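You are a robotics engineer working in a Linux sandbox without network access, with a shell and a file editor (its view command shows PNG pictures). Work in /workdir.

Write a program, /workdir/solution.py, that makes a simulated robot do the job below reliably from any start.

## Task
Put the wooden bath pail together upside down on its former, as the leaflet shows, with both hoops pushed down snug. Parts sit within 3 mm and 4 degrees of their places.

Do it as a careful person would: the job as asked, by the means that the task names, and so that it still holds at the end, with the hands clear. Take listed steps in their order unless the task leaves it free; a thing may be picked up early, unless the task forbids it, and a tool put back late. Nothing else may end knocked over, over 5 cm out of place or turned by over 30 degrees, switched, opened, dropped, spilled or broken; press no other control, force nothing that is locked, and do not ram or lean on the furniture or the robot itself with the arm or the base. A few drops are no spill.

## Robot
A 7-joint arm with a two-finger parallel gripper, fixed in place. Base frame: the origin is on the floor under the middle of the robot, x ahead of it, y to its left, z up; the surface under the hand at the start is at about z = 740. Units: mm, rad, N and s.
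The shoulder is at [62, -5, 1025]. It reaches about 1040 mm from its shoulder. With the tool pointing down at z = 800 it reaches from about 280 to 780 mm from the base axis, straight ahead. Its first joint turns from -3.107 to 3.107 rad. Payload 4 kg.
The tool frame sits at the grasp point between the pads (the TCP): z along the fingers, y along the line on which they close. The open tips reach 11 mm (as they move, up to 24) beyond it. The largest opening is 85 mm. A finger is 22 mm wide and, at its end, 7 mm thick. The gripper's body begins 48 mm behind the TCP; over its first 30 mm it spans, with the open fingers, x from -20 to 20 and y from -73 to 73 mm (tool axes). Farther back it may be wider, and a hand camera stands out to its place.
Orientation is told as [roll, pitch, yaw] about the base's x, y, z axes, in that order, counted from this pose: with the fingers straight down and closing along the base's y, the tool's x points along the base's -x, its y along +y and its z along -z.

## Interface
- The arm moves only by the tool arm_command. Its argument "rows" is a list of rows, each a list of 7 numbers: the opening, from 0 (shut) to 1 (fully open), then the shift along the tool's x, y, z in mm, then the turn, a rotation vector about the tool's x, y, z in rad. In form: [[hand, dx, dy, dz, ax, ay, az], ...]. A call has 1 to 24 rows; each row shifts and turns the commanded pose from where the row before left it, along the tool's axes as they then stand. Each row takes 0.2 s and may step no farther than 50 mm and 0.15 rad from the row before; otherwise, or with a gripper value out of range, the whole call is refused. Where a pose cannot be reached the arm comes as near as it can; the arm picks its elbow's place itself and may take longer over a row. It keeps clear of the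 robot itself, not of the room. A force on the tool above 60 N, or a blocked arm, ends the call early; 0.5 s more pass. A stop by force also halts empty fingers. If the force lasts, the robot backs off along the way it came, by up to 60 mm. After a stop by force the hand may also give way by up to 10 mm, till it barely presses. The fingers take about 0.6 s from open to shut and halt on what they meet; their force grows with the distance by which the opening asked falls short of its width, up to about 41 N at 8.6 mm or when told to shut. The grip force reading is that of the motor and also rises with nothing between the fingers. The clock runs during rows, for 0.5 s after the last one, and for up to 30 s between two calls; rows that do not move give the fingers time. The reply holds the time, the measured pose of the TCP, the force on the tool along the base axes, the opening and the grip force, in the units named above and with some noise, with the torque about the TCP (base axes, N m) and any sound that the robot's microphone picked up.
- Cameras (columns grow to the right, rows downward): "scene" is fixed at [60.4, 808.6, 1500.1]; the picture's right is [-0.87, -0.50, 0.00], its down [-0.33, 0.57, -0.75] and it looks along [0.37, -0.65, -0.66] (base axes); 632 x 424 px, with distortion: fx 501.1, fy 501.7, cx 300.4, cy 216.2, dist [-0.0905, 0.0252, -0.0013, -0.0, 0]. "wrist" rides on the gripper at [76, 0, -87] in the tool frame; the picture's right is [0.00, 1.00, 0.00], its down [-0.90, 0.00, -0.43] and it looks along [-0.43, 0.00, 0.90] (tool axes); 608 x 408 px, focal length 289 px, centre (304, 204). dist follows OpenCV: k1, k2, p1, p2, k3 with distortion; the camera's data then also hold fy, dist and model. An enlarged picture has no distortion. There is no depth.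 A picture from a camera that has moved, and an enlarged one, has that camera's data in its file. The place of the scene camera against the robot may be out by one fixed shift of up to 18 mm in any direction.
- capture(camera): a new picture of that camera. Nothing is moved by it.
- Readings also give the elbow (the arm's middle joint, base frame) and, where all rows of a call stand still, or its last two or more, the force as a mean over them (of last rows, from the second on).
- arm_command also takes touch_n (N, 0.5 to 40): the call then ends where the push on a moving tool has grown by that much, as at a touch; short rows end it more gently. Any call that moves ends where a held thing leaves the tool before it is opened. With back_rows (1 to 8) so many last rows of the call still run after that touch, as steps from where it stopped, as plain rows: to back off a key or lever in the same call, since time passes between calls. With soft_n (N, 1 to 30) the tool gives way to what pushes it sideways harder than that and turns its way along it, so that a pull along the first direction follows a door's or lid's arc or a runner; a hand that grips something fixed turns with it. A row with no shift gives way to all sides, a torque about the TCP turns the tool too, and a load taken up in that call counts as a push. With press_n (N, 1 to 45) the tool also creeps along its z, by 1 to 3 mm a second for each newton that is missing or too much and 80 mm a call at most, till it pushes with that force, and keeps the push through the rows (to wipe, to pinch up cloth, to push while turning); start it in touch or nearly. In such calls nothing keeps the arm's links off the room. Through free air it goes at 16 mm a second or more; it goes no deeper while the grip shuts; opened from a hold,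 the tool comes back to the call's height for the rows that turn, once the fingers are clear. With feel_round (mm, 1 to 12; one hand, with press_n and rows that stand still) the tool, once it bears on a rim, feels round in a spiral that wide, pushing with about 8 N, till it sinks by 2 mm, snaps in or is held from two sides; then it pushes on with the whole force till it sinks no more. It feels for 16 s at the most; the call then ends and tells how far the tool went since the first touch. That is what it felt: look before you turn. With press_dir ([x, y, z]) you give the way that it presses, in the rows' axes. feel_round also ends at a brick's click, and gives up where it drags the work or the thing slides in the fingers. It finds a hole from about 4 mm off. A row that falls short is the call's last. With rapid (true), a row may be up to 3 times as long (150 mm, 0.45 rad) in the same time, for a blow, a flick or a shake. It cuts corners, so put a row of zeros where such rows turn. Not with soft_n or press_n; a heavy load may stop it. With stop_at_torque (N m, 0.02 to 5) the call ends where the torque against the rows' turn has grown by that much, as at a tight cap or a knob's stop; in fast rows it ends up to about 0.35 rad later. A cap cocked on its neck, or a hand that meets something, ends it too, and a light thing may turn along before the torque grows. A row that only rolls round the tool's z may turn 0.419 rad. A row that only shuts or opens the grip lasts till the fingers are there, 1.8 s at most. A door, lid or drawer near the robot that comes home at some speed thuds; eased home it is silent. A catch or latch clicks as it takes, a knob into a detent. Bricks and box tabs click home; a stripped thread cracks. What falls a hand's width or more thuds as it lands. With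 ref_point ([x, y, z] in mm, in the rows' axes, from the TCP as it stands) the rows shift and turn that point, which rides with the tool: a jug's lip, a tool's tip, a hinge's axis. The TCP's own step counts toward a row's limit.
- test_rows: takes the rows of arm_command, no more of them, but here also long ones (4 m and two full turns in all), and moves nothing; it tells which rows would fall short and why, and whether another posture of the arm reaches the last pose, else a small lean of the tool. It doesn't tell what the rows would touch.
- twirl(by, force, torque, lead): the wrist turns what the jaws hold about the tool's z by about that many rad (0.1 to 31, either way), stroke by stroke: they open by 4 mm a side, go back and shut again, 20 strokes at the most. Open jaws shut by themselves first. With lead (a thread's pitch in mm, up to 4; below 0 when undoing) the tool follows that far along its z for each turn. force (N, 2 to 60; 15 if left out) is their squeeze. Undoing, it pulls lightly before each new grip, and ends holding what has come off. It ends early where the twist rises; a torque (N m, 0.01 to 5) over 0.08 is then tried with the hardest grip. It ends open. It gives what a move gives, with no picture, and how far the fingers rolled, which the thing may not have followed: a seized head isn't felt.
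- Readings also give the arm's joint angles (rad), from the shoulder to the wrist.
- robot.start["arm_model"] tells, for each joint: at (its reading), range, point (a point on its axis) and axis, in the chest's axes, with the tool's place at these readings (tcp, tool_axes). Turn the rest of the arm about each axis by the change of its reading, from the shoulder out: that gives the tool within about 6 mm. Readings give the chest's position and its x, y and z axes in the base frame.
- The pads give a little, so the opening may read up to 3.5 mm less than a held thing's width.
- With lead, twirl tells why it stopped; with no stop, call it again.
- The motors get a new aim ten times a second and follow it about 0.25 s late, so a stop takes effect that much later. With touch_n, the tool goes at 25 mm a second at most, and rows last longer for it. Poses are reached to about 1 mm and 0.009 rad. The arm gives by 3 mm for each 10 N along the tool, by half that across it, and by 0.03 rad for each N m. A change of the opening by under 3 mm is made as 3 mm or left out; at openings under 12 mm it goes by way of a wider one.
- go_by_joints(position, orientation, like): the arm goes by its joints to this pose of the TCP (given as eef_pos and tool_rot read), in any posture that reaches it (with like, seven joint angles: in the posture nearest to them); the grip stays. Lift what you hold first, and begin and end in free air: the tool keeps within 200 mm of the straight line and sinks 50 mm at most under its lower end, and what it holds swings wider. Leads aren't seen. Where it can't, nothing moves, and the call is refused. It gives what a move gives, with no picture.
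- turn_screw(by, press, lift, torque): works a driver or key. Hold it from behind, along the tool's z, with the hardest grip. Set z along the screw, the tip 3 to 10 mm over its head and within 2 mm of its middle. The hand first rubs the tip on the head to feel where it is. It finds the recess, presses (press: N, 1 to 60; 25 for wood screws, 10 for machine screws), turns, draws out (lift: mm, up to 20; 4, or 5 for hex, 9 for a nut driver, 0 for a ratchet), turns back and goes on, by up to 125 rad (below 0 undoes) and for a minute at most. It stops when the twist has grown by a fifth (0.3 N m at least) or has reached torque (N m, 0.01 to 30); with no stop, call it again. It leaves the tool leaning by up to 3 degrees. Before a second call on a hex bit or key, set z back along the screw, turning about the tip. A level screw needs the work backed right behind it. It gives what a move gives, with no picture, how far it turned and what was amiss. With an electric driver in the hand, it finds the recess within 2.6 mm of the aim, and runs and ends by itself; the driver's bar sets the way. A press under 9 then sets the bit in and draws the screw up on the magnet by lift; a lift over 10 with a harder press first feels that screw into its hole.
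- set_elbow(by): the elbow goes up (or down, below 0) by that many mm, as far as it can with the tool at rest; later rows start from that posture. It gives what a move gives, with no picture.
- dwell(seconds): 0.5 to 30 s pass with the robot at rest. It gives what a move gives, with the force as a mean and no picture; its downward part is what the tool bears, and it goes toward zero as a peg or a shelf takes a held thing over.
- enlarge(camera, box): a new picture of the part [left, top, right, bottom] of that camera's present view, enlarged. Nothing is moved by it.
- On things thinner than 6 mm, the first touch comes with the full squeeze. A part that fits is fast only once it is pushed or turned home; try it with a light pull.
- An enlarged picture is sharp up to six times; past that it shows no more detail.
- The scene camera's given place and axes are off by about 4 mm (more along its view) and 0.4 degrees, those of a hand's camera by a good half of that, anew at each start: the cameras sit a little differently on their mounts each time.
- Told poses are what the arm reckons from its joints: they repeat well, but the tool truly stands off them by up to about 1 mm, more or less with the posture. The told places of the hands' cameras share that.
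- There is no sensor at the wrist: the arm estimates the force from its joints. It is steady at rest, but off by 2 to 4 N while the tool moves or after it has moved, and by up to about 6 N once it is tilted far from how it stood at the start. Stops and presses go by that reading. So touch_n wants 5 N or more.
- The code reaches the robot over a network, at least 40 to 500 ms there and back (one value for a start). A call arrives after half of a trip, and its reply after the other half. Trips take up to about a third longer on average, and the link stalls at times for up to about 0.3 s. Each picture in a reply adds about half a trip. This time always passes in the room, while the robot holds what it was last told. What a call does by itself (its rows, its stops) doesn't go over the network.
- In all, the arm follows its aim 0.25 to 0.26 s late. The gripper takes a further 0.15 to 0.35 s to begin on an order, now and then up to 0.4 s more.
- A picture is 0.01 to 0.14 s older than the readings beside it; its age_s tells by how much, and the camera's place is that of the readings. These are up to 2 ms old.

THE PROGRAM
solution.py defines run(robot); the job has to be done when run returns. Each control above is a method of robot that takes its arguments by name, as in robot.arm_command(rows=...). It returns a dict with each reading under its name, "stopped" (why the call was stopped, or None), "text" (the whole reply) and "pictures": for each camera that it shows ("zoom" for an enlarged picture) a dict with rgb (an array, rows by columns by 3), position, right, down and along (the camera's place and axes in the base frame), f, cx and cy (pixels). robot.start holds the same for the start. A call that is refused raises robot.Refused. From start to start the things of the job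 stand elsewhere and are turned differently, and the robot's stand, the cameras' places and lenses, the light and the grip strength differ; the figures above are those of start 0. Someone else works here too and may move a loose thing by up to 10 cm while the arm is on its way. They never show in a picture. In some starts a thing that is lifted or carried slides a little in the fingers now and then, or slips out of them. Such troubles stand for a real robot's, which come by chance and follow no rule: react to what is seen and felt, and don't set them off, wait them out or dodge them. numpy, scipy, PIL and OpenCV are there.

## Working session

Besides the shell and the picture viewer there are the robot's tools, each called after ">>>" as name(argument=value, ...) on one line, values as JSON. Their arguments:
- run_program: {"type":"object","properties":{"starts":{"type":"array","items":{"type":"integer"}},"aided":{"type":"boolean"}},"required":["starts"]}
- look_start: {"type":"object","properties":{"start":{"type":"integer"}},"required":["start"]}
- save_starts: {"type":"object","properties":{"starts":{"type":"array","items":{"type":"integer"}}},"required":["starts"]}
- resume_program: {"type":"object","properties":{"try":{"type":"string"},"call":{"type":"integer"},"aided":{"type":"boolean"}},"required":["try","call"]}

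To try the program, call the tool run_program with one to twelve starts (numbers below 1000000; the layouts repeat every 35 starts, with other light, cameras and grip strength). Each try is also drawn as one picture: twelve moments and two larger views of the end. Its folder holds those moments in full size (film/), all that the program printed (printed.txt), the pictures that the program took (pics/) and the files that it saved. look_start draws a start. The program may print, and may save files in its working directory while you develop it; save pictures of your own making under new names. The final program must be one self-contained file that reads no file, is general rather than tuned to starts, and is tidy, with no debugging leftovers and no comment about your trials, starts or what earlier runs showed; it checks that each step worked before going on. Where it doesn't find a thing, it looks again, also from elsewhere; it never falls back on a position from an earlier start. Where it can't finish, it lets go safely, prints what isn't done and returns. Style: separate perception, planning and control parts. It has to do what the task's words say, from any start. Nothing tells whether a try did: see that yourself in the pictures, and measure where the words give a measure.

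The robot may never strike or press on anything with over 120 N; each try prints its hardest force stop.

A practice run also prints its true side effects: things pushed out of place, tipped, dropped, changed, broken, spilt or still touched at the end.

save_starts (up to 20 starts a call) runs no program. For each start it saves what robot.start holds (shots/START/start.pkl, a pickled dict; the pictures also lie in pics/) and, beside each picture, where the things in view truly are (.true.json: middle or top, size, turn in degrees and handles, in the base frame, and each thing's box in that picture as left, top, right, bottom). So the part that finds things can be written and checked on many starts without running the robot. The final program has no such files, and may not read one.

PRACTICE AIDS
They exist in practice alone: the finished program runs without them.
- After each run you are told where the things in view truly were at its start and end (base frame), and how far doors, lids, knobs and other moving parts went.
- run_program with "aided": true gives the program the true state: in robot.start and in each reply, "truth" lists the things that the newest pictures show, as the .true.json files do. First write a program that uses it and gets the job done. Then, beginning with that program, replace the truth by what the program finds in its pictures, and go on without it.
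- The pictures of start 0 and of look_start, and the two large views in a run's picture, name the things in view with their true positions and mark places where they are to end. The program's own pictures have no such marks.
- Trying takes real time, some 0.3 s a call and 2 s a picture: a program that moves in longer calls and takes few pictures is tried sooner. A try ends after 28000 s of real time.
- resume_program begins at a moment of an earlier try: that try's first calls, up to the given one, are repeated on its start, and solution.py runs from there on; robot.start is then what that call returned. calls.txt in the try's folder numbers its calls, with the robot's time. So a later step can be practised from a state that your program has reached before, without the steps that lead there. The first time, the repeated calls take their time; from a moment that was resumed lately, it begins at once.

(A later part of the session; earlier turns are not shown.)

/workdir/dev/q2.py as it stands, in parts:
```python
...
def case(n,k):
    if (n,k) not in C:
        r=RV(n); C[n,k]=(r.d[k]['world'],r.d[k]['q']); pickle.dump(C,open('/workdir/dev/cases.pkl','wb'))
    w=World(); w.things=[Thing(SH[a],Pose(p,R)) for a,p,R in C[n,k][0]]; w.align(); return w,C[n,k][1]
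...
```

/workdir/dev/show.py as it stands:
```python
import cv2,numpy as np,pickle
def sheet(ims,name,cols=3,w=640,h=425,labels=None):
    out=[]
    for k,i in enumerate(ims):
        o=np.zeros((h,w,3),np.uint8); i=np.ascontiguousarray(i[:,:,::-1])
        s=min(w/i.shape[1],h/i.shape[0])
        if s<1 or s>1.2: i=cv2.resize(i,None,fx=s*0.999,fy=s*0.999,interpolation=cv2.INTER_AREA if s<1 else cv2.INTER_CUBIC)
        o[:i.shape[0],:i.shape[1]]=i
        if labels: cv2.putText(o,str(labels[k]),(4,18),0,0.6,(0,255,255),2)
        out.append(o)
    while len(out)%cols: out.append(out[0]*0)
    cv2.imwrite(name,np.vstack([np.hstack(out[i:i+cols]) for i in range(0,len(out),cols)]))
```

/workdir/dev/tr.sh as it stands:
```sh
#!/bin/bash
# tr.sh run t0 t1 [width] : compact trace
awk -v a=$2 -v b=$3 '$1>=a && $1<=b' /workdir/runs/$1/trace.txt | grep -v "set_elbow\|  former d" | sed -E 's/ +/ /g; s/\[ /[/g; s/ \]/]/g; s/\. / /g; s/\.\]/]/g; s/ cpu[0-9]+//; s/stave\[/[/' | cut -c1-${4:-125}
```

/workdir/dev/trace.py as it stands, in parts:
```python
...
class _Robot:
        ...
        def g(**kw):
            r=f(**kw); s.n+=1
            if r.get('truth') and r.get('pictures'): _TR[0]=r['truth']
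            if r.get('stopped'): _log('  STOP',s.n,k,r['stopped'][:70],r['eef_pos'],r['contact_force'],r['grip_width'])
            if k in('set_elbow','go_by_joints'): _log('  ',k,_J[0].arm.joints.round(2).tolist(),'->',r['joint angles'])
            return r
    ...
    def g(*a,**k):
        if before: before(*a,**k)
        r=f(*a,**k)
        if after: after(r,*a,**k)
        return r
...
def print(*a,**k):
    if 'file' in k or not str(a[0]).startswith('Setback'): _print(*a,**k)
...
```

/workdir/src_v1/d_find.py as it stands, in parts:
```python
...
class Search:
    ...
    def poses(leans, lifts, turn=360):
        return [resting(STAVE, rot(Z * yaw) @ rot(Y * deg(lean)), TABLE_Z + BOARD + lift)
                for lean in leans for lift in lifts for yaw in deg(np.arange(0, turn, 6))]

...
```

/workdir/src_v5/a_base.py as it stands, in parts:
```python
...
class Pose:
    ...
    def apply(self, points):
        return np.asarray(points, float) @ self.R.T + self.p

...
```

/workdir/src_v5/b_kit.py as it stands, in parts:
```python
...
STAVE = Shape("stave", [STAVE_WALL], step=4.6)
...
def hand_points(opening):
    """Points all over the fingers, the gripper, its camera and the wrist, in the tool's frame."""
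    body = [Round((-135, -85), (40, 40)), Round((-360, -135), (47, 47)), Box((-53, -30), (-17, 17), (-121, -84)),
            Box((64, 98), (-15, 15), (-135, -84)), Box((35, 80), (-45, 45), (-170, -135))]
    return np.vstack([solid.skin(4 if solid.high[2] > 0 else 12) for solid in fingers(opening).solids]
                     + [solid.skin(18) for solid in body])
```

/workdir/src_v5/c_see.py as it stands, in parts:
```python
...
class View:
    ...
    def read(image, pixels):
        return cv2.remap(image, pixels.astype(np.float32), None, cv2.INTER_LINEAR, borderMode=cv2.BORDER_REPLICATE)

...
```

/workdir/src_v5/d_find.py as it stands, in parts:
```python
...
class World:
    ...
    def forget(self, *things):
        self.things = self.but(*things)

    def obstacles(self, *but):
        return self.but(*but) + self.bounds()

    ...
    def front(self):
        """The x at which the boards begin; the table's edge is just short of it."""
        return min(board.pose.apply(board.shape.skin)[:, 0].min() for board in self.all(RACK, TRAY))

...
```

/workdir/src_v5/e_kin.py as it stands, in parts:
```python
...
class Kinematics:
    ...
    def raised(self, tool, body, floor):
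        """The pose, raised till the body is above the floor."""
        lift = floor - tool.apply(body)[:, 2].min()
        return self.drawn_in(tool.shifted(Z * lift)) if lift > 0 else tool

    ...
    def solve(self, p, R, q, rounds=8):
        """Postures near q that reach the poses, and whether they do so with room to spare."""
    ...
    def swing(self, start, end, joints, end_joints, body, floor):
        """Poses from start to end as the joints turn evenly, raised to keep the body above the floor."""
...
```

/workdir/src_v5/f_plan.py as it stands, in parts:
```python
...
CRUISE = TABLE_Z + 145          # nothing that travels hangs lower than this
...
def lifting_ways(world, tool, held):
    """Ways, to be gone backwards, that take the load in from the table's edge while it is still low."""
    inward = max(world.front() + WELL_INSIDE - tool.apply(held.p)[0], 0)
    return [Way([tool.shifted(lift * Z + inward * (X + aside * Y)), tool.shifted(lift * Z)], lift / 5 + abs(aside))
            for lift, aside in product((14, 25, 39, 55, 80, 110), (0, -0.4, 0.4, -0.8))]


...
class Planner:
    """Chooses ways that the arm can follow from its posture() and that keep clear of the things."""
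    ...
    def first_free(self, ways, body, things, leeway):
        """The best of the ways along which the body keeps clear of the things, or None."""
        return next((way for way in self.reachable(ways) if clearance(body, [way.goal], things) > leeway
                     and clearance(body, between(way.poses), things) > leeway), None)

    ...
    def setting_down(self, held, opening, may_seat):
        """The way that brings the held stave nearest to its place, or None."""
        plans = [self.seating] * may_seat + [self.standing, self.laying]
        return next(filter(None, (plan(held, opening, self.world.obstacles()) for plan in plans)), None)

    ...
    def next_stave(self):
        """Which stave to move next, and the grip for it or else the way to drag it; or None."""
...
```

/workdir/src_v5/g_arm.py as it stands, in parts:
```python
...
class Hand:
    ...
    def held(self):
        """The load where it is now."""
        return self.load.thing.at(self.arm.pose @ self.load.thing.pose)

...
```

```bash
cd /workdir && dev/tr.sh 026_start161 53 200 150 | grep -v "ease" | head -60; echo ...; dev/tr.sh 026_start161 340 387 150| grep -v "ease" | head; echo ...; dev/tr.sh 026_start161 788 1000 150 | grep -v ease | head -50
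```

```text
67 put rack[616.8 265.9 746] t0.0 s0.39
67 found [476.6 321.1 796] t1.1 s0.79 y-177 |e[-1.4 -0.9 -0] t0 y-177
67 found [484.4 195.1 795.8] t0.2 s0.78 y-177 |e[-0.6 -0.9 -0.2] t0 y-177
67 found [472.7 383.3 795.5] t1.1 s0.79 y-176 |e[-1.3 -1.7 -0.5] t0 y-177
67 found [479.8 258.4 795.8] t1.2 s0.76 y-176 |e[-2.2 -0.6 -0.2] t0 y-177
67 found [544 198.9 795.9] t0.2 s0.77 y-179 |e[-1 -1.1 -0.1] t0 y-177
67 found [539.7 261.8 795.7] t1.2 s0.77 y-177 |e[-1.3 -0.2 -0.3] t0 y-177
67 found [533.1 387.2 795.1] t0.5 s0.74 y-177 |e[-0.9 -0.8 -0.9] t0 y-177
67 found [548.6 135.7 795.7] t1.0 s0.69 y-178 |e[-0.4 -1.3 -0.3] t0 y-177
67 found [439.7 89.3 757.3] t85.7 s0.61 y-91 up |e[-1.3 -0.7 1.3] t86 y-92
67 found [612.3 370.3 751.5] t95.3 s0.59 y95 hollow |e[-0.7 -1.7 -0.5] t95 y81
67 == take_round call 32 pic 16
67 == locate call 32 pic 16
90 put bottom[507.2 -278.2 786.7] t0.5 s0.72 |e[-0.8 -0.2 0.7] t0 y-90
90 put pedestal[507.2 -278.2 786.7] t0.0 s0.00
95 confirm bottom[506.9 -278.4 786.7] t0.4 s0.72 |e[-1 -0.4 0.7] t0 y-90 d [-0.3 -0.1 0.1]
95 take open52 w10.0 cost0.4 z [63 76 -16] at [-49.5 -59 4.5]
109 holding 10.1 10.1
109 == lay_bottom call 47 pic 20
112 inhand bottom[610.2 -61 893.8] t0.6 s0.66 |e[-2.9 -4 0.8] t0 y-80 d [-0.3 0 -0.9] [0.2 -0 -0.6]
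118 put bottom[611 -61.4 839.5] t0.2 s0.66 |e[-2 -3.4 -53.5] t0 y-80
122 == locate call 55 pic 22
133 put bottom[612.8 -58.1 838.5] t0.5 s0.67 |e[-1.1 -0.1 0.5] t0 y-80
133 == centre_bottom call 61 pic 25
137 confirm bottom[612.6 -57.9 838.5] t0.5 s0.67 |e[-1.3 0.1 0.5] t0 y-80 d [-0.2 0.2 0]
142 put bottom[623.3 -40.1 838.5] t0.5 s0.67 |e[9.4 17.9 0.5] t0 y-80
142 == locate call 66 pic 26
152 put bottom[623 -40.4 838.5] t0.6 s0.78 |e[-0.9 -0.5 0.5] t0 y-79
152 == move_stave call 72 pic 29
155 confirm [547.8 136.1 795.7] t0.3 s0.69 y-177 |e[-1.2 -0.9 -0.3] t0 y-177 d [-0.7 0.4 -0]
155 take open30 w9.3 cost0.2 z [-7 -0 -100] at [-4.3 0 64.4]
160 STOP 78 arm_command stopped in row 8: the held thing left the tool; the commanded pose is [556.3, 136.2, 909.6] [-0.6, 0.4, -1.3] 0.0
162 SETBACK the stave slipped out of the fingers
162 == recover call 78 pic 30
164 == check_boards call 79 pic 30
164 == overview call 79 pic 30
177 put hoop board[564.9 -324 746] t0.0 s0.44
177 put rack[616.8 265.9 746] t0.0 s0.39
177 == review call 87 pic 34
187 put rack[616.8 265.9 746] t0.0 s0.39
187 put [484 195.3 795.8] t0.2 s0.75 y-177 |e[-1 -0.7 -0.2] t0 y-177
187 put [544 198.9 796] t0.3 s0.76 y-178 |e[-1 -1.1 0] t0 y-177
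187 put [539.6 262.1 795.8] t1.3 s0.71 y-177 |e[-1.4 0.1 -0.2] t0 y-177
187 put [432.6 93.1 755.9] t92.3 s0.68 y-116 up |e[-1.4 -0.9 -0.1] t93 y-117
187 found [519.5 45 747.1] t94.5 s0.62 y111 hollow |e[-1.5 -1 0.1] t95 y108
187 == move_stave call 93 pic 37
198 confirm [544.3 198.7 796] t0.5 s0.76 y-177 |e[-0.7 -1.3 0] t0 y-177 d [0.3 -0.2 -0]
198 take open30 w9.3 cost0.2 z [-9 0 -100] at [-4.3 0 64.4]
...
342 put [697.9 -66 807.5] t0.3 s0.54 r79.3 y-18 |e[-1.1 0 -0.5] t0 y-19
342 put [699.5 -16.6 807.5] t1.8 s0.54 r80.6 y17 |e[0.5 0.4 -0.5] t0 y17
342 == move_stave call 187 pic 63
347 confirm [477.4 320.9 795.9] t0.7 s0.79 y-177 |e[-0.6 -1.1 -0.1] t0 y-177 d [0.9 -0.2 -0]
347 take open30 w9.3 cost0.1 z [-10 -0 -99] at [-4.3 0 64.4]
352 STOP 193 arm_command stopped in row 5: the held thing left the tool; the commanded pose is [482.8, 321.2, 887.5] [0.4, 0.2, -1.2] 0.0
353 SETBACK the stave slipped out of the fingers
353 == recover call 193 pic 64
354 == check_boards call 194 pic 64
354 == overview call 194 pic 64
...
801 put rack[616.8 265.9 746] t0.0 s0.39
801 put [613.3 370.9 751.8] t95.2 s0.55 y51 hollow |e[0.3 -1.1 -0.2] t95 y81
801 == move_stave call 403 pic 135
808 confirm [613.1 371.7 751.8] t95.2 s0.55 y48 hollow |e[0.1 -0.3 -0.2] t95 y81 d [-0.2 0.8 -0]
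808 take open63 w51.9 cost3.9 z [6 41 -91] at [-18.5 1 13]
816 holding 51.4 51.4
816 == set_stave_down call 409 pic 136
822 inhand [566.4 262.7 885.3] t2.7 s0.60 y2 |e[-0.6 -1.3 0.3] t2 y-5 d [-0.8 0.2 2.3] [1.3 0.5 -0.5]
830 put [559.3 263.2 797.4] t1.7 s0.60 y3 |e[-7.7 -0.8 -87.6] t2 y-5
834 == review call 418 pic 137
846 put rack[616.8 265.9 746] t0.0 s0.39
846 put [560.7 264.4 796.1] t3.0 s0.83 y-5 |e[-0.3 -1.6 0.1] t3 y-5
846 == move_stave call 424 pic 140
851 confirm [560.5 264.1 796.1] t3.1 s0.83 y-6 |e[-0.5 -1.9 0.1] t3 y-5 d [-0.2 -0.4 -0]
851 take open30 w9.3 cost0.2 z [14 -2 -99] at [-4.3 0 64.4]
859 holding 9.1 9.1
859 == set_stave_down call 430 pic 141
866 inhand [538.8 -66.6 936.4] t1.1 s0.84 r87.7 y-162 |e[-1.2 -0.6 0.4] t1 y-162 d [-0.4 -0.3 0.3] [-0.6 -0.5 -0.7]
874 put [547 -63.4 808] t0.6 s0.84 r79.0 y-163 |e[-2 -48.4 -0] t0 y161
879 put [546.2 -62.8 808.2] t1.7 s0.76 r79.6 y-163 |e[-2.8 0.2 0.2] t0 y-163
879 == move_stave call 445 pic 145
879 == review call 445 pic 145
890 put [577.2 24 808.3] t0.5 s0.54 r78.5 y125 |e[-1.8 -1 0.3] t0 y125
890 put [519.4 45.4 746.8] t94.9 s0.69 y109 hollow |e[-1.6 -0.6 -0.2] t95 y106
890 == move_stave call 451 pic 148
890 == drag call 451 pic 148
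897 confirm [519.7 45.2 746.7] t95.2 s0.69 y108 hollow |e[-1.3 -0.8 -0.3] t95 y106 d [0.3 -0.1 -0.1]
903 put [484.4 45.4 746.8] t94.9 s0.69 y109 hollow |e[-36.6 -0.6 -0.2] t95 y106
903 == review call 457 pic 149
914 put [548.4 -14.3 807.4] t0.3 s0.55 r78.5 y161 |e[-0.6 -0.3 -0.6] t0 y161
914 put [487.5 41.9 745.7] t95.1 s0.64 y54 hollow |e[-1.5 -1.1 -0.3] t95 y54
914 == move_stave call 463 pic 152
920 confirm [487.7 43.6 745.7] t95.2 s0.64 y56 hollow |e[-1.3 0.6 -0.3] t95 y54 d [0.1 1.6 0]
920 take open63 w52.0 cost2.8 z [24 33 -91] at [-18.7 -0 13]
929 holding 51.4 51.4
929 == set_stave_down call 469 pic 153
938 inhand [564.7 262.4 887.3] t2.3 s0.78 y3 |e[-0.3 -0.6 0.3] t2 y2 d [-0 -0 0.5] [-0.2 0.1 0.5]
946 put [559 262 796.4] t1.9 s0.78 y3 |e[-6 -1 -90.6] t2 y2
950 == review call 479 pic 154
961 put rack[616.8 265.9 746] t0.0 s0.39
961 put [558.7 261.7 796.1] t0.2 s0.79 y3 |e[-0.3 -1.3 0.1] t0 y3
961 == move_stave call 485 pic 157
965 confirm [559 261.4 796.1] t0.1 s0.79 y3 |e[0 -1.6 0.1] t0 y3 d [0.4 -0.3 -0]
965 take open30 w9.3 cost0.2 z [8 0 -100] at [-4.3 0 64.4]
973 holding 9.1 9.1
973 == set_stave_down call 491 pic 158
973 STOP 492 arm_command stopped in row 16: the held thing left the tool; the commanded pose is [602.0, 76.4, 1000.2] [-0.4, 1.1, -1.0] 0.0
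977 SETBACK the stave slipped out of the fingers
977 == recover call 492 pic 158
978 == check_boards call 493 pic 158
```

```bash
cd /workdir && dev/tr.sh 026_start161 978 1700 150 | grep -v "ease\|== review\|put rack\|overview" | head -70; grep -h "left the tool" runs/02[2-6]_*/trace.txt | grep -v DROP | grep STOP | wc -l
```

```text
978 == check_boards call 493 pic 158
991 put hoop board[591.4 -324.1 746] t0.0 s0.46
1001 put [670 23.6 807.7] t0.6 s0.57 r79.5 y54 |e[-1 0.6 -0.3] t0 y54
1001 put [623.1 38.1 808.1] t0.2 s0.51 r78.3 y90 |e[-1.9 -0.9 0.1] t0 y89
1001 put [576.6 23.4 808.1] t0.3 s0.46 r78.4 y125 |e[-2.4 -1.6 0.1] t0 y125
1001 put [548.3 -14.2 807.6] t0.3 s0.59 r78.6 y161 |e[-0.7 -0.2 -0.4] t0 y161
1001 found [542.8 45.2 758.3] t86.8 s0.76 y124 up |e[-1.2 -0.8 0.3] t87 y124
1001 == move_stave call 507 pic 165
1018 put [576.8 23.6 808.2] t0.4 s0.53 r78.5 y125 |e[-2.2 -1.4 0.2] t0 y125
1018 put [548.3 -14.2 807.7] t0.3 s0.54 r78.6 y161 |e[-0.7 -0.2 -0.3] t0 y161
1018 put [543 45.7 758.7] t86.8 s0.71 y124 up |e[-1 -0.3 0.7] t87 y124
1018 == move_stave call 513 pic 168
1018 == drag call 513 pic 168
1026 confirm [542.7 44.9 758.5] t87.3 s0.71 y125 up |e[-1.3 -1.1 0.5] t87 y124 d [-0.3 -0.8 -0.2]
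1034 put [483 45.7 758.7] t86.8 s0.71 y124 up |e[-61 -0.3 0.7] t87 y124
1043 found [511.7 49.8 746.5] t85.0 s0.75 y40 up |e[-1.3 -0.2 0.5] t85 y37
1043 == check_boards call 525 pic 172
1060 put hoop board[591.4 -324.1 746] t0.0 s0.46
1060 == move_stave call 533 pic 176
1067 confirm [511.7 50.7 746.4] t84.6 s0.75 y39 up |e[-1.3 0.7 0.4] t85 y37 d [0 0.8 -0.2]
1067 take open57 w51.3 cost2.4 z [33 24 -91] at [15 -0 26]
1075 holding 51.4 51.4
1075 == set_stave_down call 539 pic 177
1075 STOP 540 arm_command stopped in row 12: the held thing left the tool; the commanded pose is [422.3, 14.9, 956.1] [-0.4, 0.3, -0.6] 45.8
1078 SETBACK the stave slipped out of the fingers
1078 == recover call 540 pic 177
1079 == check_boards call 541 pic 177
1093 put hoop board[591.4 -324.1 746] t0.0 s0.46
1106 put [548.6 -13.9 807.8] t0.2 s0.38 r78.5 y160 |e[-0.4 0.1 -0.2] t0 y161
1106 == search_staves call 555 pic 184
1130 found [421 -82.9 811.9] t10.6 s0.39 y179 |e[-128 -19.9 3.9] t0 y-163
1166 put [620.6 -119.5 808] t0.3 s0.67 r78.9 y-92 |e[-1.4 -0.5 -0] t0 y-91
1166 put [668.6 -105.3 807.8] t0.1 s0.58 r79.4 y-54 |e[-1.4 -0.3 -0.2] t0 y-54
1166 put [697.9 -65.7 807.5] t0.2 s0.55 r79.5 y-18 |e[-1.1 0.3 -0.5] t0 y-19
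1166 put [699.3 -16.8 807.2] t1.9 s0.60 r80.5 y17 |e[0.3 0.2 -0.8] t0 y17
1166 put [546.7 -63 808.1] t1.3 s0.63 r79.0 y-163 |e[-2.3 -0 0.1] t0 y-163
1166 put [669.6 23.1 807.5] t0.2 s0.66 r79.3 y54 |e[-1.4 0.1 -0.5] t0 y54
1166 put [622.8 38.3 807.8] t0.1 s0.69 r78.9 y90 |e[-2.2 -0.7 -0.2] t0 y89
1166 put [576.5 23.3 808.2] t0.5 s0.57 r78.7 y126 |e[-2.5 -0.7 0.2] t0 y125
1166 put [548.7 -13.8 808] t0.2 s0.62 r78.5 y160 |e[-0.3 0.2 -0] t0 y161
1232 put [698.2 -66.6 807.4] t0.1 s0.53 r80.1 y-18 |e[-0.8 -0.6 -0.6] t0 y-19
1232 put [699.3 -16.6 807.3] t1.9 s0.41 r80.5 y17 |e[0.3 0.4 -0.7] t0 y17
1232 put [669.9 22.9 807.7] t0.2 s0.46 r79.3 y54 |e[-1.1 -0.1 -0.3] t0 y54
1232 put [623.1 37.8 808.1] t0.5 s0.50 r78.4 y90 |e[-1.9 -1.2 0.1] t0 y89
1232 put [577.2 23.3 808.2] t0.2 s0.54 r78.3 y126 |e[-1.8 -0.7 0.2] t0 y125
1232 put [548.5 -13.9 807.8] t0.4 s0.60 r78.6 y160 |e[-0.5 0.1 -0.2] t0 y161
1255 put [576.7 23.7 808.3] t0.5 s0.40 r78.9 y126 |e[-2.3 -0.3 0.3] t0 y125
1255 put [548.6 -13.4 807.7] t0.2 s0.37 r78.7 y160 |e[-0.4 0.6 -0.3] t0 y161
1327 put [620.6 -118.7 808.2] t0.4 s0.59 r78.1 y-92 |e[-1.4 0.3 0.2] t0 y-91
1327 put [669.1 -104.7 807.7] t0.3 s0.50 r79.2 y-54 |e[-0.9 0.3 -0.3] t0 y-54
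1327 put [546.7 -62.9 808.3] t1.6 s0.54 r79.0 y-162 |e[-2.3 0.1 0.3] t0 y-163
1327 put [698.1 -66.1 807.4] t0.3 s0.62 r79.9 y-18 |e[-0.9 -0.1 -0.6] t0 y-19
1327 put [698.6 -18 808] t0.3 s0.72 r79.4 y16 |e[-0.4 -1 0] t0 y17
1346 put [546.3 -63.2 807.8] t1.4 s0.54 r79.4 y-162 |e[-2.7 -0.2 -0.2] t0 y-163
1346 SETBACK a stave is not found
1346 == recover call 644 pic 227
1360 == check_boards call 645 pic 227
1372 put hoop board[591.4 -324.1 746] t0.0 s0.46
1385 put [576.8 23.4 808.3] t0.1 s0.54 r78.4 y126 |e[-2.2 -0.6 0.3] t0 y125
1385 put [548.5 -13.9 807.9] t0.2 s0.55 r78.6 y160 |e[-0.5 0.1 -0.1] t0 y161
1385 put [546.5 -63.4 807.8] t1.2 s0.59 r79.4 y-162 |e[-2.5 -0.4 -0.2] t0 y-163
1385 == search_staves call 659 pic 234
1403 found [593.3 529.6 777.5] t84.1 s0.38 y-98 hollow |e[-31.7 490.6 -30.5] t0 y89
1438 put [669.8 22.9 807.3] t0.3 s0.68 r79.0 y54 |e[-1.2 -0.1 -0.7] t0 y54
1438 put [623 38.1 807.7] t0.1 s0.67 r78.4 y90 |e[-2 -0.9 -0.3] t0 y89
1438 put [620.9 -119.4 808.1] t0.2 s0.72 r79.2 y-91 |e[-1.1 -0.4 0.1] t0 y-91
1438 put [669.2 -104.9 807.8] t0.2 s0.67 r79.7 y-54 |e[-0.8 0.1 -0.2] t0 y-54
1438 put [698.2 -65.6 807.2] t0.3 s0.62 r79.8 y-18 |e[-0.8 0.4 -0.8] t0 y-19
1438 put [698.5 -18 807.5] t0.4 s0.62 r79.2 y16 |e[-0.5 -1 -0.5] t0 y17
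1438 put [576.6 23.4 808.2] t0.5 s0.63 r78.4 y126 |e[-2.4 -0.6 0.2] t0 y125
50
```

```bash
cd /workdir && ls runs/026_start161; sed -n 536,543p runs/026_start161/calls.txt | cut -c1-400; dev/tr.sh 026_start161 1560 1700 150 | grep -v "ease\|== review\|put rack\|overview" | head -40; cat dev/q2.py; cat dev/t14.py
```

```text
calls.txt
film
film.png
pics
printed.txt
solution.py
trace.txt
views.pkl
536 1068.1 s arm_command
537 1069.9 s arm_command
538 1071.7 s arm_command
539 1075.2 s arm_command
540 1078.2 s arm_command
541 1079.3 s arm_command
542 1083.4 s arm_command
543 1083.5 s enlarge
1598 put [620.5 -118.9 808.2] t0.2 s0.64 r78.6 y-91 |e[-1.5 0.1 0.2] t0 y-91
1598 put [669 -104.5 807.9] t0.1 s0.58 r79.3 y-54 |e[-1 0.5 -0.1] t0 y-54
1598 put [546.6 -63.5 807.8] t0.9 s0.60 r79.3 y-162 |e[-2.4 -0.5 -0.2] t0 y-163
1598 put [698 -65.7 807.3] t0.4 s0.62 r79.7 y-18 |e[-1 0.3 -0.7] t0 y-19
1598 put [698.2 -17.7 807.4] t0.4 s0.71 r79.0 y17 |e[-0.8 -0.7 -0.6] t0 y17
1598 found [575.1 26 808.3] t3.5 s0.66 r81.4 y126 |e[-3.9 2 0.3] t0 y125
1628 put [546.3 -63.6 807.6] t1.5 s0.51 r79.6 y-163 |e[-2.7 -0.6 -0.4] t0 y-163
1628 == check_boards call 749 pic 277
1645 put hoop board[591.4 -324.1 746] t0.0 s0.46
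1645 == move_stave call 757 pic 281
1651 confirm [576.5 26.4 808.3] t2.9 s0.66 r82.0 y125 |e[-2.5 2.4 0.3] t0 y125 d [0.9 1.2 -0]
1651 take open30 w9.3 cost4.9 z [0 0 -100] at [-4.6 0 67.9]
1659 holding 9.4 9.4
1659 == set_stave_down call 763 pic 282
1660 inhand [574.8 32.5 937.1] t1.3 s0.69 r88.0 y126 |e[2.8 -1.5 2.1] t3 y125 d [2.2 -0.5 -1.6] [-0 1.1 -0.6]
1668 inhand [577.3 23.3 813.8] t0.8 s0.70 r78.4 y125 |e[2.3 -0.7 1.8] t3 y125 d [-0.2 0.1 -0.1] [0.1 0.1 0]
1668 SETBACK the stave has not gone down into the groove
1668 == recover call 772 pic 285
1670 == set_stave_down call 773 pic 285
1674 inhand [532.8 260.9 885] t2.1 s0.50 y-177 |e[1.8 1.9 2] t2 y-177 d [-0.3 -0.1 -0.2] [-0.1 0.1 -0]
1680 STOP 780 arm_command stopped in row 4: the force on the tool changed by as much as was aske [544.0, 260.0, 877.3] [-1.3, 1.2, -2.7] 9.4
1681 STOP 781 arm_command stopped in row 4: the force on the tool changed by as much as was aske [544.3, 260.3, 876.8] [0.4, 0.8, -3.6] 9.4
1683 SETBACK something is in the way
1683 == recover call 781 pic 286
1685 == set_stave_down call 782 pic 286
1686 inhand [532.3 278.1 885.3] t2.1 s0.62 y-177 |e[1.3 -1.9 -0.7] t1 y-177 d [-3.1 -0.4 1.6] [0.2 -1.3 -0.1]
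1693 STOP 789 arm_command stopped in row 4: the force on the tool changed by as much as was aske [541.9, 284.4, 877.0] [-0.8, 0.1, -1.0] 9.4
1694 STOP 790 arm_command stopped in row 3: the force on the tool changed by as much as was aske [542.6, 284.4, 876.2] [0.1, -0.3, -2.3] 9.1
1696 SETBACK something is in the way
1696 == recover call 790 pic 287
1698 == put_back call 791 pic 287
exec(open('/workdir/dev/rv.py').read().split("if __name__")[0])
import os
C=pickle.load(open('/workdir/dev/cases.pkl','rb')) if os.path.exists('/workdir/dev/cases.pkl') else {}
def case(n,k):
    if (n,k) not in C:
        r=RV(n); C[n,k]=(r.d[k]['world'],r.d[k]['q']); pickle.dump(C,open('/workdir/dev/cases.pkl','wb'))
    w=World(); w.things=[Thing(SH[a],Pose(p,R)) for a,p,R in C[n,k][0]]; w.align(); return w,C[n,k][1]
def play(w,q,stuck=0):
    P=Planner(kin,w,lambda:q); o=[len(w.loose())]; t=time.time()
    for _ in range(10):
        if not w.loose(): break
        res=P.next_stave()
        if not res: o.append('STUCK'); break
        x,g=res
        if isinstance(g,Way):
            d=g.goal.p-g.poses[2].p; P.drags.append((x.pose.p,d)); stuck-=1
            if stuck<0: w.put(x.at(x.pose.shifted(d)),x)
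            o.append(f'drag{d[:2].round()}'); continue
        w.forget(x); way=P.setting_down(g.held,g.opening,True); y=Thing(STAVE,way.goal@g.held); a=w.radius(y)<90
        y=w.put(y.at(y.pose.shifted(-Z*(w.height(y)-50 if a else 0.8))))
        o.append(('s' if a else f'[{"E" if g.width>30 else "F"}{"" if y.pose.z[2]>.9 else "lay"}{np.degrees(angle_between(x.pose.z,Z)):.0f} c{g.way.cost:.1f}]'))
    print(*o,f'{time.time()-t:.0f}s',flush=True)
if sys.argv[0].endswith('q2.py'):
    for n,k,*s in eval(sys.argv[1]): play(*case(n,k),*s)
exec(open('/workdir/dev/ds.py').read())
st=pickle.load(open('/workdir/shots/0/start.pkl','rb')); kin=Kinematics(st); q=np.array(st['joint angles'])
SH={x.name:x for x in (FORMER,RACK,TRAY,THIN_HOOP,BROAD_HOOP,BOTTOM,STAVE)}
def carry(w,P,g,shape,way):
    body=np.vstack([hand_points(round(g.width)),g.held.apply(shape.skin)]); t=time.time()
    L=P.first_free(lifting_ways(w,g.way.goal,g.held),body,w.obstacles(),6); t=time.time()-t
    start=L.poses[0] if L else g.way.goal
    up,over=kin.raised(start,body,CRUISE),kin.raised(way.poses[0],body,CRUISE)
    ends,_=kin.solve(np.array([up.p,over.p]),np.array([up.R,over.R]),np.array([g.way.joints,way.joints]))
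    sw=kin.swing(up,over,*ends,body[::6],CRUISE); c=np.array([p.apply(g.held.p) for p in sw]); f=w.front()
    low=max(p.apply(g.held.apply(shape.skin))[:,2].min() for p in sw)
    return f"L{'-' if not L else round(L.goal.p[2]-g.way.goal.p[2])}:{c[0,0]-f:.0f}/{c[:,0].min()-f:.0f}/{c[-1,0]-f:.0f}^{low-740:.0f}"
for s in eval(sys.argv[1]):
    w=World(); w.things=[Thing(SH[n],Pose(p,R)) for n,p,R in pickle.load(open(f'/workdir/dev/w{s}.pkl','rb'))]; P=Planner(kin,w,lambda:q)
    q=np.array(st['joint angles']); t=time.time(); b=w.one(BOTTOM); w.put(Thing(PEDESTAL,Pose(b.pose.p)))
    g=next(P.free_grips(bottom_grips(w,b),w.obstacles(b)),None); w.forget(b); q=g.way.joints
    o=[s,'B',carry(w,P,g,BOTTOM,P.first_free(bottom_ways(w,g.held),hand_points(22),w.obstacles(),0.3))]
    w.put(Thing(BOTTOM,w.on_former(0,0,80)))
    for k in range(24):
        if not w.loose(): break
        r=P.next_stave()
        if not r: o.append(f'STUCK{len(w.loose())}'); break
        x,g=r
        if isinstance(g,Way): d=g.goal.p-g.poses[2].p; w.put(x.at(x.pose.shifted(d)),x); o.append(f'drag{d[:2].round()}'); continue
        q=g.way.joints; w.forget(x); way=P.setting_down(g.held,g.opening,True); y=Thing(STAVE,way.goal@g.held); a=w.radius(y)<90
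        q=way.joints; o.append(('s' if a else 'E')+carry(w,P,g,STAVE,way))
        y=w.put(y.at(y.pose.shifted(-Z*(w.height(y)-50 if a else 0.8))))
    print(*o,f'{time.time()-t:.0f}s',flush=True)
```

```bash
cd /workdir && ls dev/w*.pkl | tr '\n' ' '; cat dev/ds.py | head -20; (timeout 500 python3 dev/t14.py "[0,3,5,9,10]" & timeout 500 python3 dev/t14.py "[20,21,25,26,33]"; wait)
```

```text
dev/w10.pkl dev/w15.pkl dev/w18.pkl dev/w19.pkl dev/w20.pkl dev/w21.pkl dev/w25.pkl dev/w26.pkl dev/w27.pkl dev/w29.pkl dev/w3.pkl dev/w33.pkl dev/w5.pkl dev/w9.pkl import sys,glob,pickle,time; sys.path.insert(0,'/workdir/dev')
from show import *
exec(''.join(open(f).read() for f in sorted(glob.glob('/workdir/src/*.py'))))
np.set_printoptions(suppress=True,linewidth=170,precision=2)
def raw(start,name='d1.pkl'):
    d=pickle.load(open(sorted(glob.glob(f'/workdir/runs/*_start{start}/{name}'))[-1],'rb'))
    for v in d['views']: v['pic']['rgb']=cv2.imdecode(v['pic']['rgb'],1)
    return d
STARTS=[3,5,9,25,10,18,20,21,26,27,29,33,15,19]
class DS:
    def __init__(s,start,name='d1.pkl'):
        d=raw(start,name); s.truth=d['truth']; v0=d['views'][0]
        s.cam=Camera(dict(v0['pic'],f=289.4,cx=304,cy=204),Pose(v0['p'],v0['R'])); s.cam.told=Pose(*d['told'])
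        s.views=[]
        for v in d['views']:
            w=View(v['pic'],s.cam,v['w']); w.tag=v['tag']; s.views.append(w)
    def V(s,*tags): return [v for v in s.views if v.tag in tags]
    def T(s,n): return [t for t in s.truth if n in t['name']]
    def C(s,n): return np.array(s.T(n)[0]['centre'],float)
def draw(view,things,k=2,others=(),crop=True,pad=30):
20 B L14:150/148/148^205 sL39:150/150/156^146 sL39:150/150/207^146 sL39:150/150/239^146 sL39:140/140/239^146 sL39:142/142/207^147 sL39:112/112/156^151 sL39:109/104/104^154 sL25:150/72/72^146 EL-:-23/-68/120^145 sL39:150/72/72^155 EL25:155/95/119^145 sL39:150/104/104^150 4s
21 B L14:150/150/185^205 sL39:150/150/197^146 sL39:150/150/248^146 sL39:150/150/280^146 sL39:150/150/280^146 sL39:150/150/248^146 sL39:150/150/197^147 sL39:147/145/145^154 sL39:148/113/113^156 EL14:186/96/138^145 sL39:150/113/113^146 EL55:150/150/237^153 EL14:237/107/107^150 sL39:150/145/145^146 5s
25 B L14:150/150/176^203 sL39:150/150/184^146 sL39:150/150/236^146 sL39:150/150/268^146 sL39:150/150/268^146 sL39:150/150/236^146 sL39:150/150/184^148 sL39:150/133/133^157 sL39:150/101/101^159 sL39:150/101/101^146 EL14:163/163/261^146 EL14:261/131/131^170 sL39:150/133/133^148 5s
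26 B L14:150/150/186^206 sL39:150/150/190^146 sL39:150/150/241^146 sL39:150/150/273^146 sL39:138/138/273^146 sL39:140/140/241^146 EL14:223/215/216^146 EL14:216/119/119^145 sL39:150/150/190^146 EL80:150/150/272^145 EL14:270/59/59^153 sL39:150/138/138^146 sL-:85/85/106^155 sL55:116/106/106^151 sL39:123/123/138^146 6s
33 B L14:150/145/145^205 sL39:150/150/156^146 sL39:150/150/208^146 sL39:150/150/240^146 sL39:150/150/240^146 sL39:150/150/208^146 sL39:150/150/156^152 sL39:150/105/105^161 EL14:194/194/276^146 EL14:188/107/113^145 sL39:150/73/73^160 EL14:276/116/116^145 sL39:150/73/73^152 EL25:250/144/144^145 sL39:150/105/105^155 7sTraceback (most recent call last):
  File "/workdir/dev/t14.py", line 14, in <module>
    w=World(); w.things=[Thing(SH[n],Pose(p,R)) for n,p,R in pickle.load(open(f'/workdir/dev/w{s}.pkl','rb'))]; P=Planner(kin,w,lambda:q)
                                                                         ~~~~^^^^^^^^^^^^^^^^^^^^^^^^^^^^^^^
FileNotFoundError: [Errno 2] No such file or directory: '/workdir/dev/w0.pkl'
```

```bash
cd /workdir && cat > dev/q3.py <<'E'
exec(open('/workdir/dev/q2.py').read())
w,q=case('026_start161',176)
P=Planner(kin,w,lambda:q); x,g=P.next_stave(); q=g.way.joints; w.forget(x); way=P.setting_down(g.held,g.opening,True)
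body=np.vstack([hand_points(round(g.width)),g.held.apply(STAVE.skin)])
L=P.first_free(lifting_ways(w,g.way.goal,g.held),body,w.obstacles(),6)
print(w.front(),g.way.goal.p,L and L.poses[0].p,way.poses[0].p,way.goal.z)
start=L.poses[0] if L else g.way.goal
up,over=kin.raised(start,body,CRUISE),kin.raised(way.poses[0],body,CRUISE)
ends,_=kin.solve(np.array([up.p,over.p]),np.array([up.R,over.R]),np.array([g.way.joints,way.joints])); print(ends)
sw=kin.swing(up,over,*ends,body[::6],CRUISE)
for p in sw[::4]: print(p.p,p.apply(g.held.p),p.z)
E
python3 dev/q3.py
```

```text
426.28321874435505 [492.13  35.   764.02] None [517.67 260.31 912.04] [ 0.89  0.05 -0.45]
[[-0.09  0.3   0.04  2.11 -0.65  0.51  1.32]
 [ 0.93  0.49  0.01  2.3   2.08  0.9   0.34]]
[492.13  35.   909.02] [511.69  49.83 891.77] [ 0.33  0.24 -0.91]
[446.25  49.27 920.44] [460.11  65.45 899.31] [ 0.17  0.18 -0.97]
[409.07  45.58 931.6 ] [417.39  60.78 907.1 ] [ 0.06  0.05 -1.  ]
[387.34  30.29 941.57] [391.14  42.49 914.42] [ 0.02 -0.11 -0.99]
[384.83  12.21 949.79] [385.85  20.05 920.85] [ 0.04 -0.27 -0.96]
[401.37   1.2  955.94] [401.73   4.23 926.09] [ 0.14 -0.41 -0.9 ]
[432.62   6.42 959.93] [434.47   5.16 930.01] [ 0.3  -0.48 -0.82]
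[470.57  34.52 962.01] [475.61  30.45 932.71] [ 0.49 -0.48 -0.73]
[504.7   88.31 962.54] [513.84  83.57 934.36] [ 0.68 -0.38 -0.63]
[523.74 165.82 961.84] [536.86 162.81 935.02] [ 0.82 -0.2  -0.54]
[517.67 260.31 960.77] [533.56 261.21 935.34] [ 0.89  0.05 -0.45]
```

```bash
cd /workdir && dev/tr.sh 026_start145 140 1300 140 | grep -v "ease\|== review\|put rack\|overview\|confirm\|holding\|== move_stave\|== set_stave\|hoop board" | head -130
```

```text
141 == locate call 63 pic 25
152 put bottom[554.7 -18.8 838.7] t0.3 s0.84 |e[-0.3 0.1 0.7] t0 y-91
152 == centre_bottom call 69 pic 28
162 put bottom[566.6 -4.4 838.7] t0.3 s0.84 |e[11.6 14.6 0.7] t0 y-91
162 == locate call 74 pic 29
171 put bottom[566 -4.5 838.9] t0.5 s0.79 |e[-0 0.4 0.9] t0 y-91
175 take open30 w9.3 cost0.2 z [-8 -0 -100] at [-4.3 0 64.4]
188 inhand [565.7 -92.5 934.6] t1.0 s0.80 r88.1 y-90 |e[-0.3 0.5 -1.4] t1 y-90 d [-0.4 0.2 1.4] [-0.2 0.5 -0]
196 put [565.9 -83.3 808] t1.0 s0.80 r79.0 y-90 |e[-0.1 9.7 -127] t1 y-90
201 put [565.2 -83.4 807.8] t0.3 s0.73 r79.1 y-90 |e[0.2 0.6 -0.2] t0 y-90
205 take open30 w9.3 cost0.3 z [-9 -0 -100] at [-4.3 0 64.4]
224 inhand [617.3 -75.3 935.8] t1.0 s0.76 r87.8 y-54 |e[0.3 -0.3 0.8] t1 y-53 d [-0.2 0 0] [-0.1 -0.1 0]
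232 put [613.1 -68.5 808] t0.5 s0.76 r80.0 y-54 |e[48.1 15.5 0] t0 y-90
238 put [612.8 -66.6 807.6] t2.0 s0.57 r78.4 y-55 |e[-0.2 1.4 -0.4] t0 y-53
247 put [565.8 -83.2 807.7] t0.2 s0.67 r79.6 y-90 |e[0.8 0.8 -0.3] t0 y-90
247 put [613.3 -67.3 808.2] t0.2 s0.62 r79.2 y-53 |e[0.3 0.7 0.2] t0 y-53
252 take open30 w9.3 cost0.2 z [-12 1 -99] at [-4.3 0 64.4]
267 inhand [650.8 -28.6 933.9] t1.4 s0.79 r88.1 y-17 |e[0.8 0.4 -1.1] t1 y-17 d [-1.5 0.3 2.2] [-0.6 -0.4 -0.4]
275 put [641.6 -27.7 808] t0.6 s0.79 r79.2 y-18 |e[28.6 40.3 0] t0 y-53
280 put [640.5 -26.2 807.3] t1.8 s0.53 r77.8 y-18 |e[-0.5 1.8 -0.7] t0 y-18
291 put [613.1 -67 808] t0.3 s0.80 r79.0 y-53 |e[0.1 1 -0] t0 y-53
291 put [640.8 -28 807.7] t0.1 s0.66 r78.6 y-18 |e[-0.2 0 -0.3] t0 y-18
296 take open30 w9.3 cost0.1 z [-9 1 -100] at [-4.3 0 64.4]
311 inhand [649.9 22.1 933.3] t1.0 s0.79 r87.5 y18 |e[-0.1 -0.9 -0.7] t1 y18 d [-0.6 -0.1 2.2] [0.1 0.5 0.2]
319 put [641.6 20.9 808] t0.9 s0.79 r79.4 y18 |e[0.6 48.9 0] t0 y-18
325 put [641.6 19.4 807.4] t0.5 s0.64 r78.9 y17 |e[0.6 -0.6 -0.6] t0 y17
328 take open30 w9.3 cost0.2 z [-9 -0 -100] at [-4.3 0 64.4]
341 inhand [618.7 66.2 935.7] t1.9 s0.83 r87.5 y54 |e[1.7 0.2 0.7] t1 y54 d [1.4 -0 -0] [-0.6 1.5 -0.4]
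349 put [612.6 60.3 808] t0.5 s0.83 r79.3 y54 |e[-28.4 40.3 0] t0 y17
354 put [612.9 61.6 807.2] t1.6 s0.60 r80.6 y52 |e[3.9 -1.4 -0.8] t0 y57
365 put [641 20.4 807.9] t0.3 s0.55 r79.2 y18 |e[0 0.4 -0.1] t0 y17
365 put [613.4 61.5 807.7] t1.3 s0.53 r80.7 y52 |e[4.4 -1.5 -0.3] t0 y57
372 take open30 w9.3 cost0.4 z [-9 0 -100] at [-4.3 0 64.4]
385 inhand [564.6 84.2 934.3] t1.3 s0.68 r87.7 y90 |e[-0.4 1.2 -0.7] t2 y90 d [-1.5 0.3 1.3] [-0.4 0.1 -0.5]
392 SETBACK something is in the way
392 == recover call 217 pic 69
398 inhand [470.2 309.8 886.3] t0.8 s0.83 y-179 |e[0.2 -0.2 -0.7] t1 y-180 d [-0.2 -1 0.1] [1 -0.2 -0.8]
406 put [476.5 309.9 796.1] t1.9 s0.83 y180 |e[6.5 -0.1 -90.9] t1 y-180
423 found [480.2 309.9 796.2] t2.5 s0.90 y-180 |e[0.2 0.9 0.2] t2 y180
423 == check_boards call 234 pic 73
450 put [582 187.1 764] t72.8 s0.84 y-113 up |e[-0 0.1 1] t73 y-112
450 put [640.4 -28.9 808] t0.2 s0.68 r79.4 y-18 |e[-0.6 0.1 -0] t0 y-18
450 put [640.7 20.2 808.2] t0.3 s0.71 r79.4 y18 |e[-0.3 1.2 0.2] t0 y17
450 put [612.9 60.2 807.8] t1.1 s0.40 r80.0 y52 |e[4.9 -2.8 -0.2] t0 y60
455 take open30 w9.3 cost0.3 z [-13 0 -99] at [-4.3 0 64.4]
467 inhand [565.2 83 935.7] t1.7 s0.65 r86.9 y90 |e[0.2 -0 -0.3] t2 y89 d [0 -0.2 0.1] [-0.2 0.3 -0.1]
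474 SETBACK something is in the way
474 == recover call 261 pic 83
480 inhand [471.7 309.8 886.1] t1.3 s0.78 y-180 |e[-0.3 -0.2 -0.9] t1 y180 d [-0.5 -1.1 0.8] [1 -0.1 -0.5]
488 put [477.2 310 797.1] t1.8 s0.78 y-180 |e[5.2 -0 -89.9] t1 y180
501 found [480 309.7 795.9] t2.2 s0.96 y-180 |e[0 -0.3 -0.1] t2 y180
501 == check_boards call 277 pic 87
528 put [581.9 186.9 763.5] t72.9 s0.80 y-113 up |e[-0.1 -0.1 0.5] t73 y-112
528 put [640.3 -30.7 807.9] t0.2 s0.64 r79.3 y-18 |e[-0.7 0.3 -0.1] t0 y-18
528 put [640.6 18.4 808] t0.3 s0.69 r79.0 y17 |e[-0.4 0.4 -0] t0 y17
528 put [612.7 58.2 807.8] t0.9 s0.42 r79.2 y53 |e[5.7 -2.8 -0.2] t0 y60
534 take open30 w9.3 cost0.2 z [-13 0 -99] at [-4.3 0 64.4]
546 inhand [568.8 83.3 937.9] t2.0 s0.73 r88.6 y90 |e[2.8 0.3 1.9] t1 y89 d [2.7 0.2 -1.9] [-0.3 1.8 -0.2]
551 inhand [471.8 306.5 884.5] t2.7 s0.86 y-180 |e[-0.2 0.5 -0.5] t3 y180 d [-3.6 -0.1 1.9] [-0 -2 -0.1]
555 inhand [568.6 82.5 939.2] t1.7 s0.73 r88.0 y90 |e[2.6 0.5 2.2] t0 y89 d [2.2 0.1 -2.5] [-0.3 1.7 -0.1]
565 put [476.8 309.8 798.2] t2.2 s0.73 y180 |e[-67.2 -92.2 46.2] t95 y-119
579 found [480.5 305.5 795.9] t4.0 s0.93 y-180 |e[-0.5 0.5 -0.1] t4 y180
579 == check_boards call 318 pic 103
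601 take open30 w9.3 cost0.2 z [-16 0 -99] at [-4.3 0 64.4]
614 inhand [566 83.4 935.5] t0.4 s0.59 r88.6 y90 |e[0 0.4 -0.5] t0 y90 d [-0.2 -0.1 0] [-0.2 0.1 -0.1]
620 SETBACK something is in the way
620 == recover call 339 pic 110
626 inhand [471.1 309 886.3] t0.8 s0.80 y-179 |e[0.1 0 -0.7] t1 y180 d [-0.7 -0.9 0.6] [1.3 -0.3 -0.6]
634 put [477.1 309.7 796.4] t2.0 s0.80 y180 |e[6.1 0.7 -90.6] t1 y180
648 put [479.3 309.5 796.3] t0.6 s0.89 y180 |e[0.3 0.5 0.3] t0 y180
648 == check_boards call 355 pic 114
671 put [582.1 186.8 763.7] t72.9 s0.79 y-113 up |e[0.1 -0.2 0.7] t73 y-112
671 put [640.1 -31.5 808] t0.1 s0.65 r79.6 y-19 |e[0.1 -0.5 -0] t0 y-18
671 put [640.1 17.7 808.1] t0.3 s0.63 r79.4 y18 |e[-0.9 0.7 0.1] t0 y17
671 put [612.2 58.2 807.9] t1.0 s0.44 r80.2 y52 |e[13.2 -7.8 -0.1] t0 y66
675 take open30 w9.3 cost0.2 z [-8 0 -100] at [-4.3 0 64.4]
688 inhand [564.1 82.4 935] t0.8 s0.71 r88.7 y90 |e[-0.9 0.4 -1] t1 y90 d [-0.8 -0.1 1.3] [0 0 -0.4]
694 SETBACK something is in the way
694 == recover call 382 pic 124
700 inhand [470.4 309.6 887.4] t0.7 s0.79 y-179 |e[0.4 -0.4 -0.6] t1 y180 d [-0.4 -1.1 0.1] [1.1 -0.3 -0.7]
708 put [477.5 309.9 797.2] t2.1 s0.79 y-180 |e[7.5 -0.1 -90.8] t1 y180
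722 put [479 310 796] t0.4 s0.93 y-180 |e[-0 0 0] t0 y180
722 == check_boards call 398 pic 128
748 put [582 186.7 763.6] t72.9 s0.77 y-114 up |e[-0 -0.3 0.6] t73 y-112
748 put [639.9 -32.3 807.9] t0.3 s0.61 r79.4 y-18 |e[-0.1 -0.3 -0.1] t0 y-18
748 put [639.8 17 807.8] t0.2 s0.59 r78.8 y18 |e[-0.2 -0 -0.2] t0 y18
748 found [593.4 67 807.3] t0.4 s0.76 r79.3 y70 |e[0.4 0 -0.7] t0 y70
748 == check_boards call 412 pic 135
770 take open62 w50.7 cost3.3 z [-19 -54 -82] at [11.1 0 46.4]
783 inhand [471.4 393.6 886.5] t2.0 s0.79 y180 |e[1.4 -0.4 -0.5] t2 y180 d [0.2 -0.1 0.1] [0 -0 0]
791 put [477.2 393.6 796.6] t1.9 s0.79 y180 |e[58.2 -42.4 0.6] t0 y180
806 found [480.5 393.5 796.1] t4.2 s0.84 y-180 |e[-0.5 0.5 0.1] t4 y180
806 == check_boards call 441 pic 144
829 take open30 w9.3 cost0.2 z [-9 0 -100] at [-4.3 0 64.4]
845 inhand [615.8 62.9 936.4] t1.5 s0.75 r86.7 y54 |e[0.8 0.9 0.4] t2 y54 d [0.1 -0.2 0.1] [0 -0.2 -0.1]
853 put [612.5 57.1 808] t1.3 s0.75 r79.3 y54 |e[-27.5 40.1 0] t0 y18
858 put [612.5 56.9 807.9] t0.1 s0.78 r79.2 y53 |e[0.5 -0.1 -0.1] t0 y53
862 take open30 w9.3 cost0.2 z [-16 -0 -99] at [-4.3 0 64.4]
874 inhand [564.6 80.7 934.7] t1.3 s0.63 r87.5 y90 |e[0.6 0.7 -0.3] t2 y90 d [-0.3 -0.1 0.1] [-0.2 0 -0]
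881 put [565 72.6 808] t1.0 s0.63 r79.4 y89 |e[-47 15.6 0] t0 y53
887 put [565.7 72.6 807.2] t0.3 s0.84 r79.4 y89 |e[-0.3 0.6 -0.8] t0 y90
891 take open30 w9.3 cost0.2 z [-9 -0 -100] at [-4.3 0 64.4]
904 inhand [513.3 64.4 935.6] t1.1 s0.76 r87.8 y126 |e[-0.7 0.4 -0.4] t1 y126 d [-0.6 0 0.5] [-0.4 -0.1 -0.6]
912 put [518.4 57.3 808] t0.6 s0.76 r79.2 y126 |e[-47.6 -14.7 0] t0 y90
917 put [518.3 57 807.2] t0.1 s0.89 r79.0 y126 |e[-0.7 -0 -0.8] t0 y126
928 put [582.1 186.9 763.1] t72.8 s0.85 y-113 up |e[0.1 -0.1 0.1] t73 y-112
935 take open63 w52.0 cost0.4 z [1 -21 -98] at [11 -0 11.2]
949 inhand [473.4 415.2 883.9] t1.8 s0.84 y-180 |e[0.4 0.2 -1.1] t2 y-180 d [-1 0 2.1] [0.5 -0.4 0.6]
958 put [476.9 394.1 796.3] t2.1 s0.84 y-180 |e[-67.1 -7.9 44.3] t95 y-119
974 found [480.7 394.2 795.6] t3.9 s0.80 y-180 |e[-0.3 0.2 -0.4] t4 y180
974 == check_boards call 540 pic 171
995 take open30 w9.3 cost0.2 z [-15 0 -99] at [-4.3 0 64.4]
1007 inhand [480.6 21.5 935.5] t0.7 s0.69 r87.9 y162 |e[0.6 0.5 -0.5] t1 y162 d [0.2 -0 0.1] [0.1 0 -0.1]
1015 put [489.5 18.4 808] t0.7 s0.69 r79.3 y162 |e[-29.5 -38.6 0] t0 y126
1020 put [488.9 17.6 807.7] t0.3 s0.74 r79.7 y162 |e[0.9 0.6 -0.3] t0 y162
1031 put [563.5 435 762.8] t84.2 s0.82 y118 up |e[-0.5 -0 0.8] t84 y112
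1031 put [543.8 402.7 752.5] t95.4 s0.69 y-136 hollow |e[-0.2 0.7 0.5] t95 y-119
1037 take open64 w52.6 cost1.9 z [-27 10 -96] at [12.5 0 -2]
1050 inhand [473.2 437 885.6] t2.0 s0.84 y180 |e[0.2 0 -1.4] t2 y180 d [0.2 -0.4 1.1] [-0.8 -0.5 -1.1]
1056 inhand [600.6 280.3 827] t85.1 s0.80 y61 up |e[0.6 1.3 -0] t85 y64 d [0.1 0 0.3] [-0 -0.1 -0.1]
1062 put [600.1 279.7 756.6] t85.1 s0.80 y61 up |e[0.1 0.7 -70.4] t85 y64
1074 put [599.3 279.6 752.4] t85.0 s0.82 y56 up |e[-0.7 0.6 0.4] t85 y59
1080 take open63 w52.0 cost0.4 z [20 35 -91] at [16.1 0 14]
1094 inhand [472.7 414.8 884.9] t1.6 s0.85 y-180 |e[0.7 -0.2 -1.1] t2 y-180 d [-0.6 0.1 2] [0 -0.5 -0.2]
1102 put [476.9 415.2 796.7] t1.8 s0.85 y-180 |e[-68.1 11.2 44.7] t95 y-119
1116 found [479.9 415.4 796.1] t3.7 s0.80 y-180 |e[-1.1 0.4 0.1] t3 y180
1116 == check_boards call 616 pic 194
1138 take open30 w9.3 cost0.2 z [-15 -0 -99] at [-4.3 0 64.4]
1150 inhand [481.9 -34.2 936.4] t0.6 s0.64 r86.8 y-162 |e[-0.1 -0.2 0.4] t1 y-162 d [-0.1 0 0.2] [0.1 -0.1 -0]
1158 put [489.2 -30.6 808] t0.5 s0.64 r79.4 y-162 |e[1.2 -47.6 0] t0 y162
```

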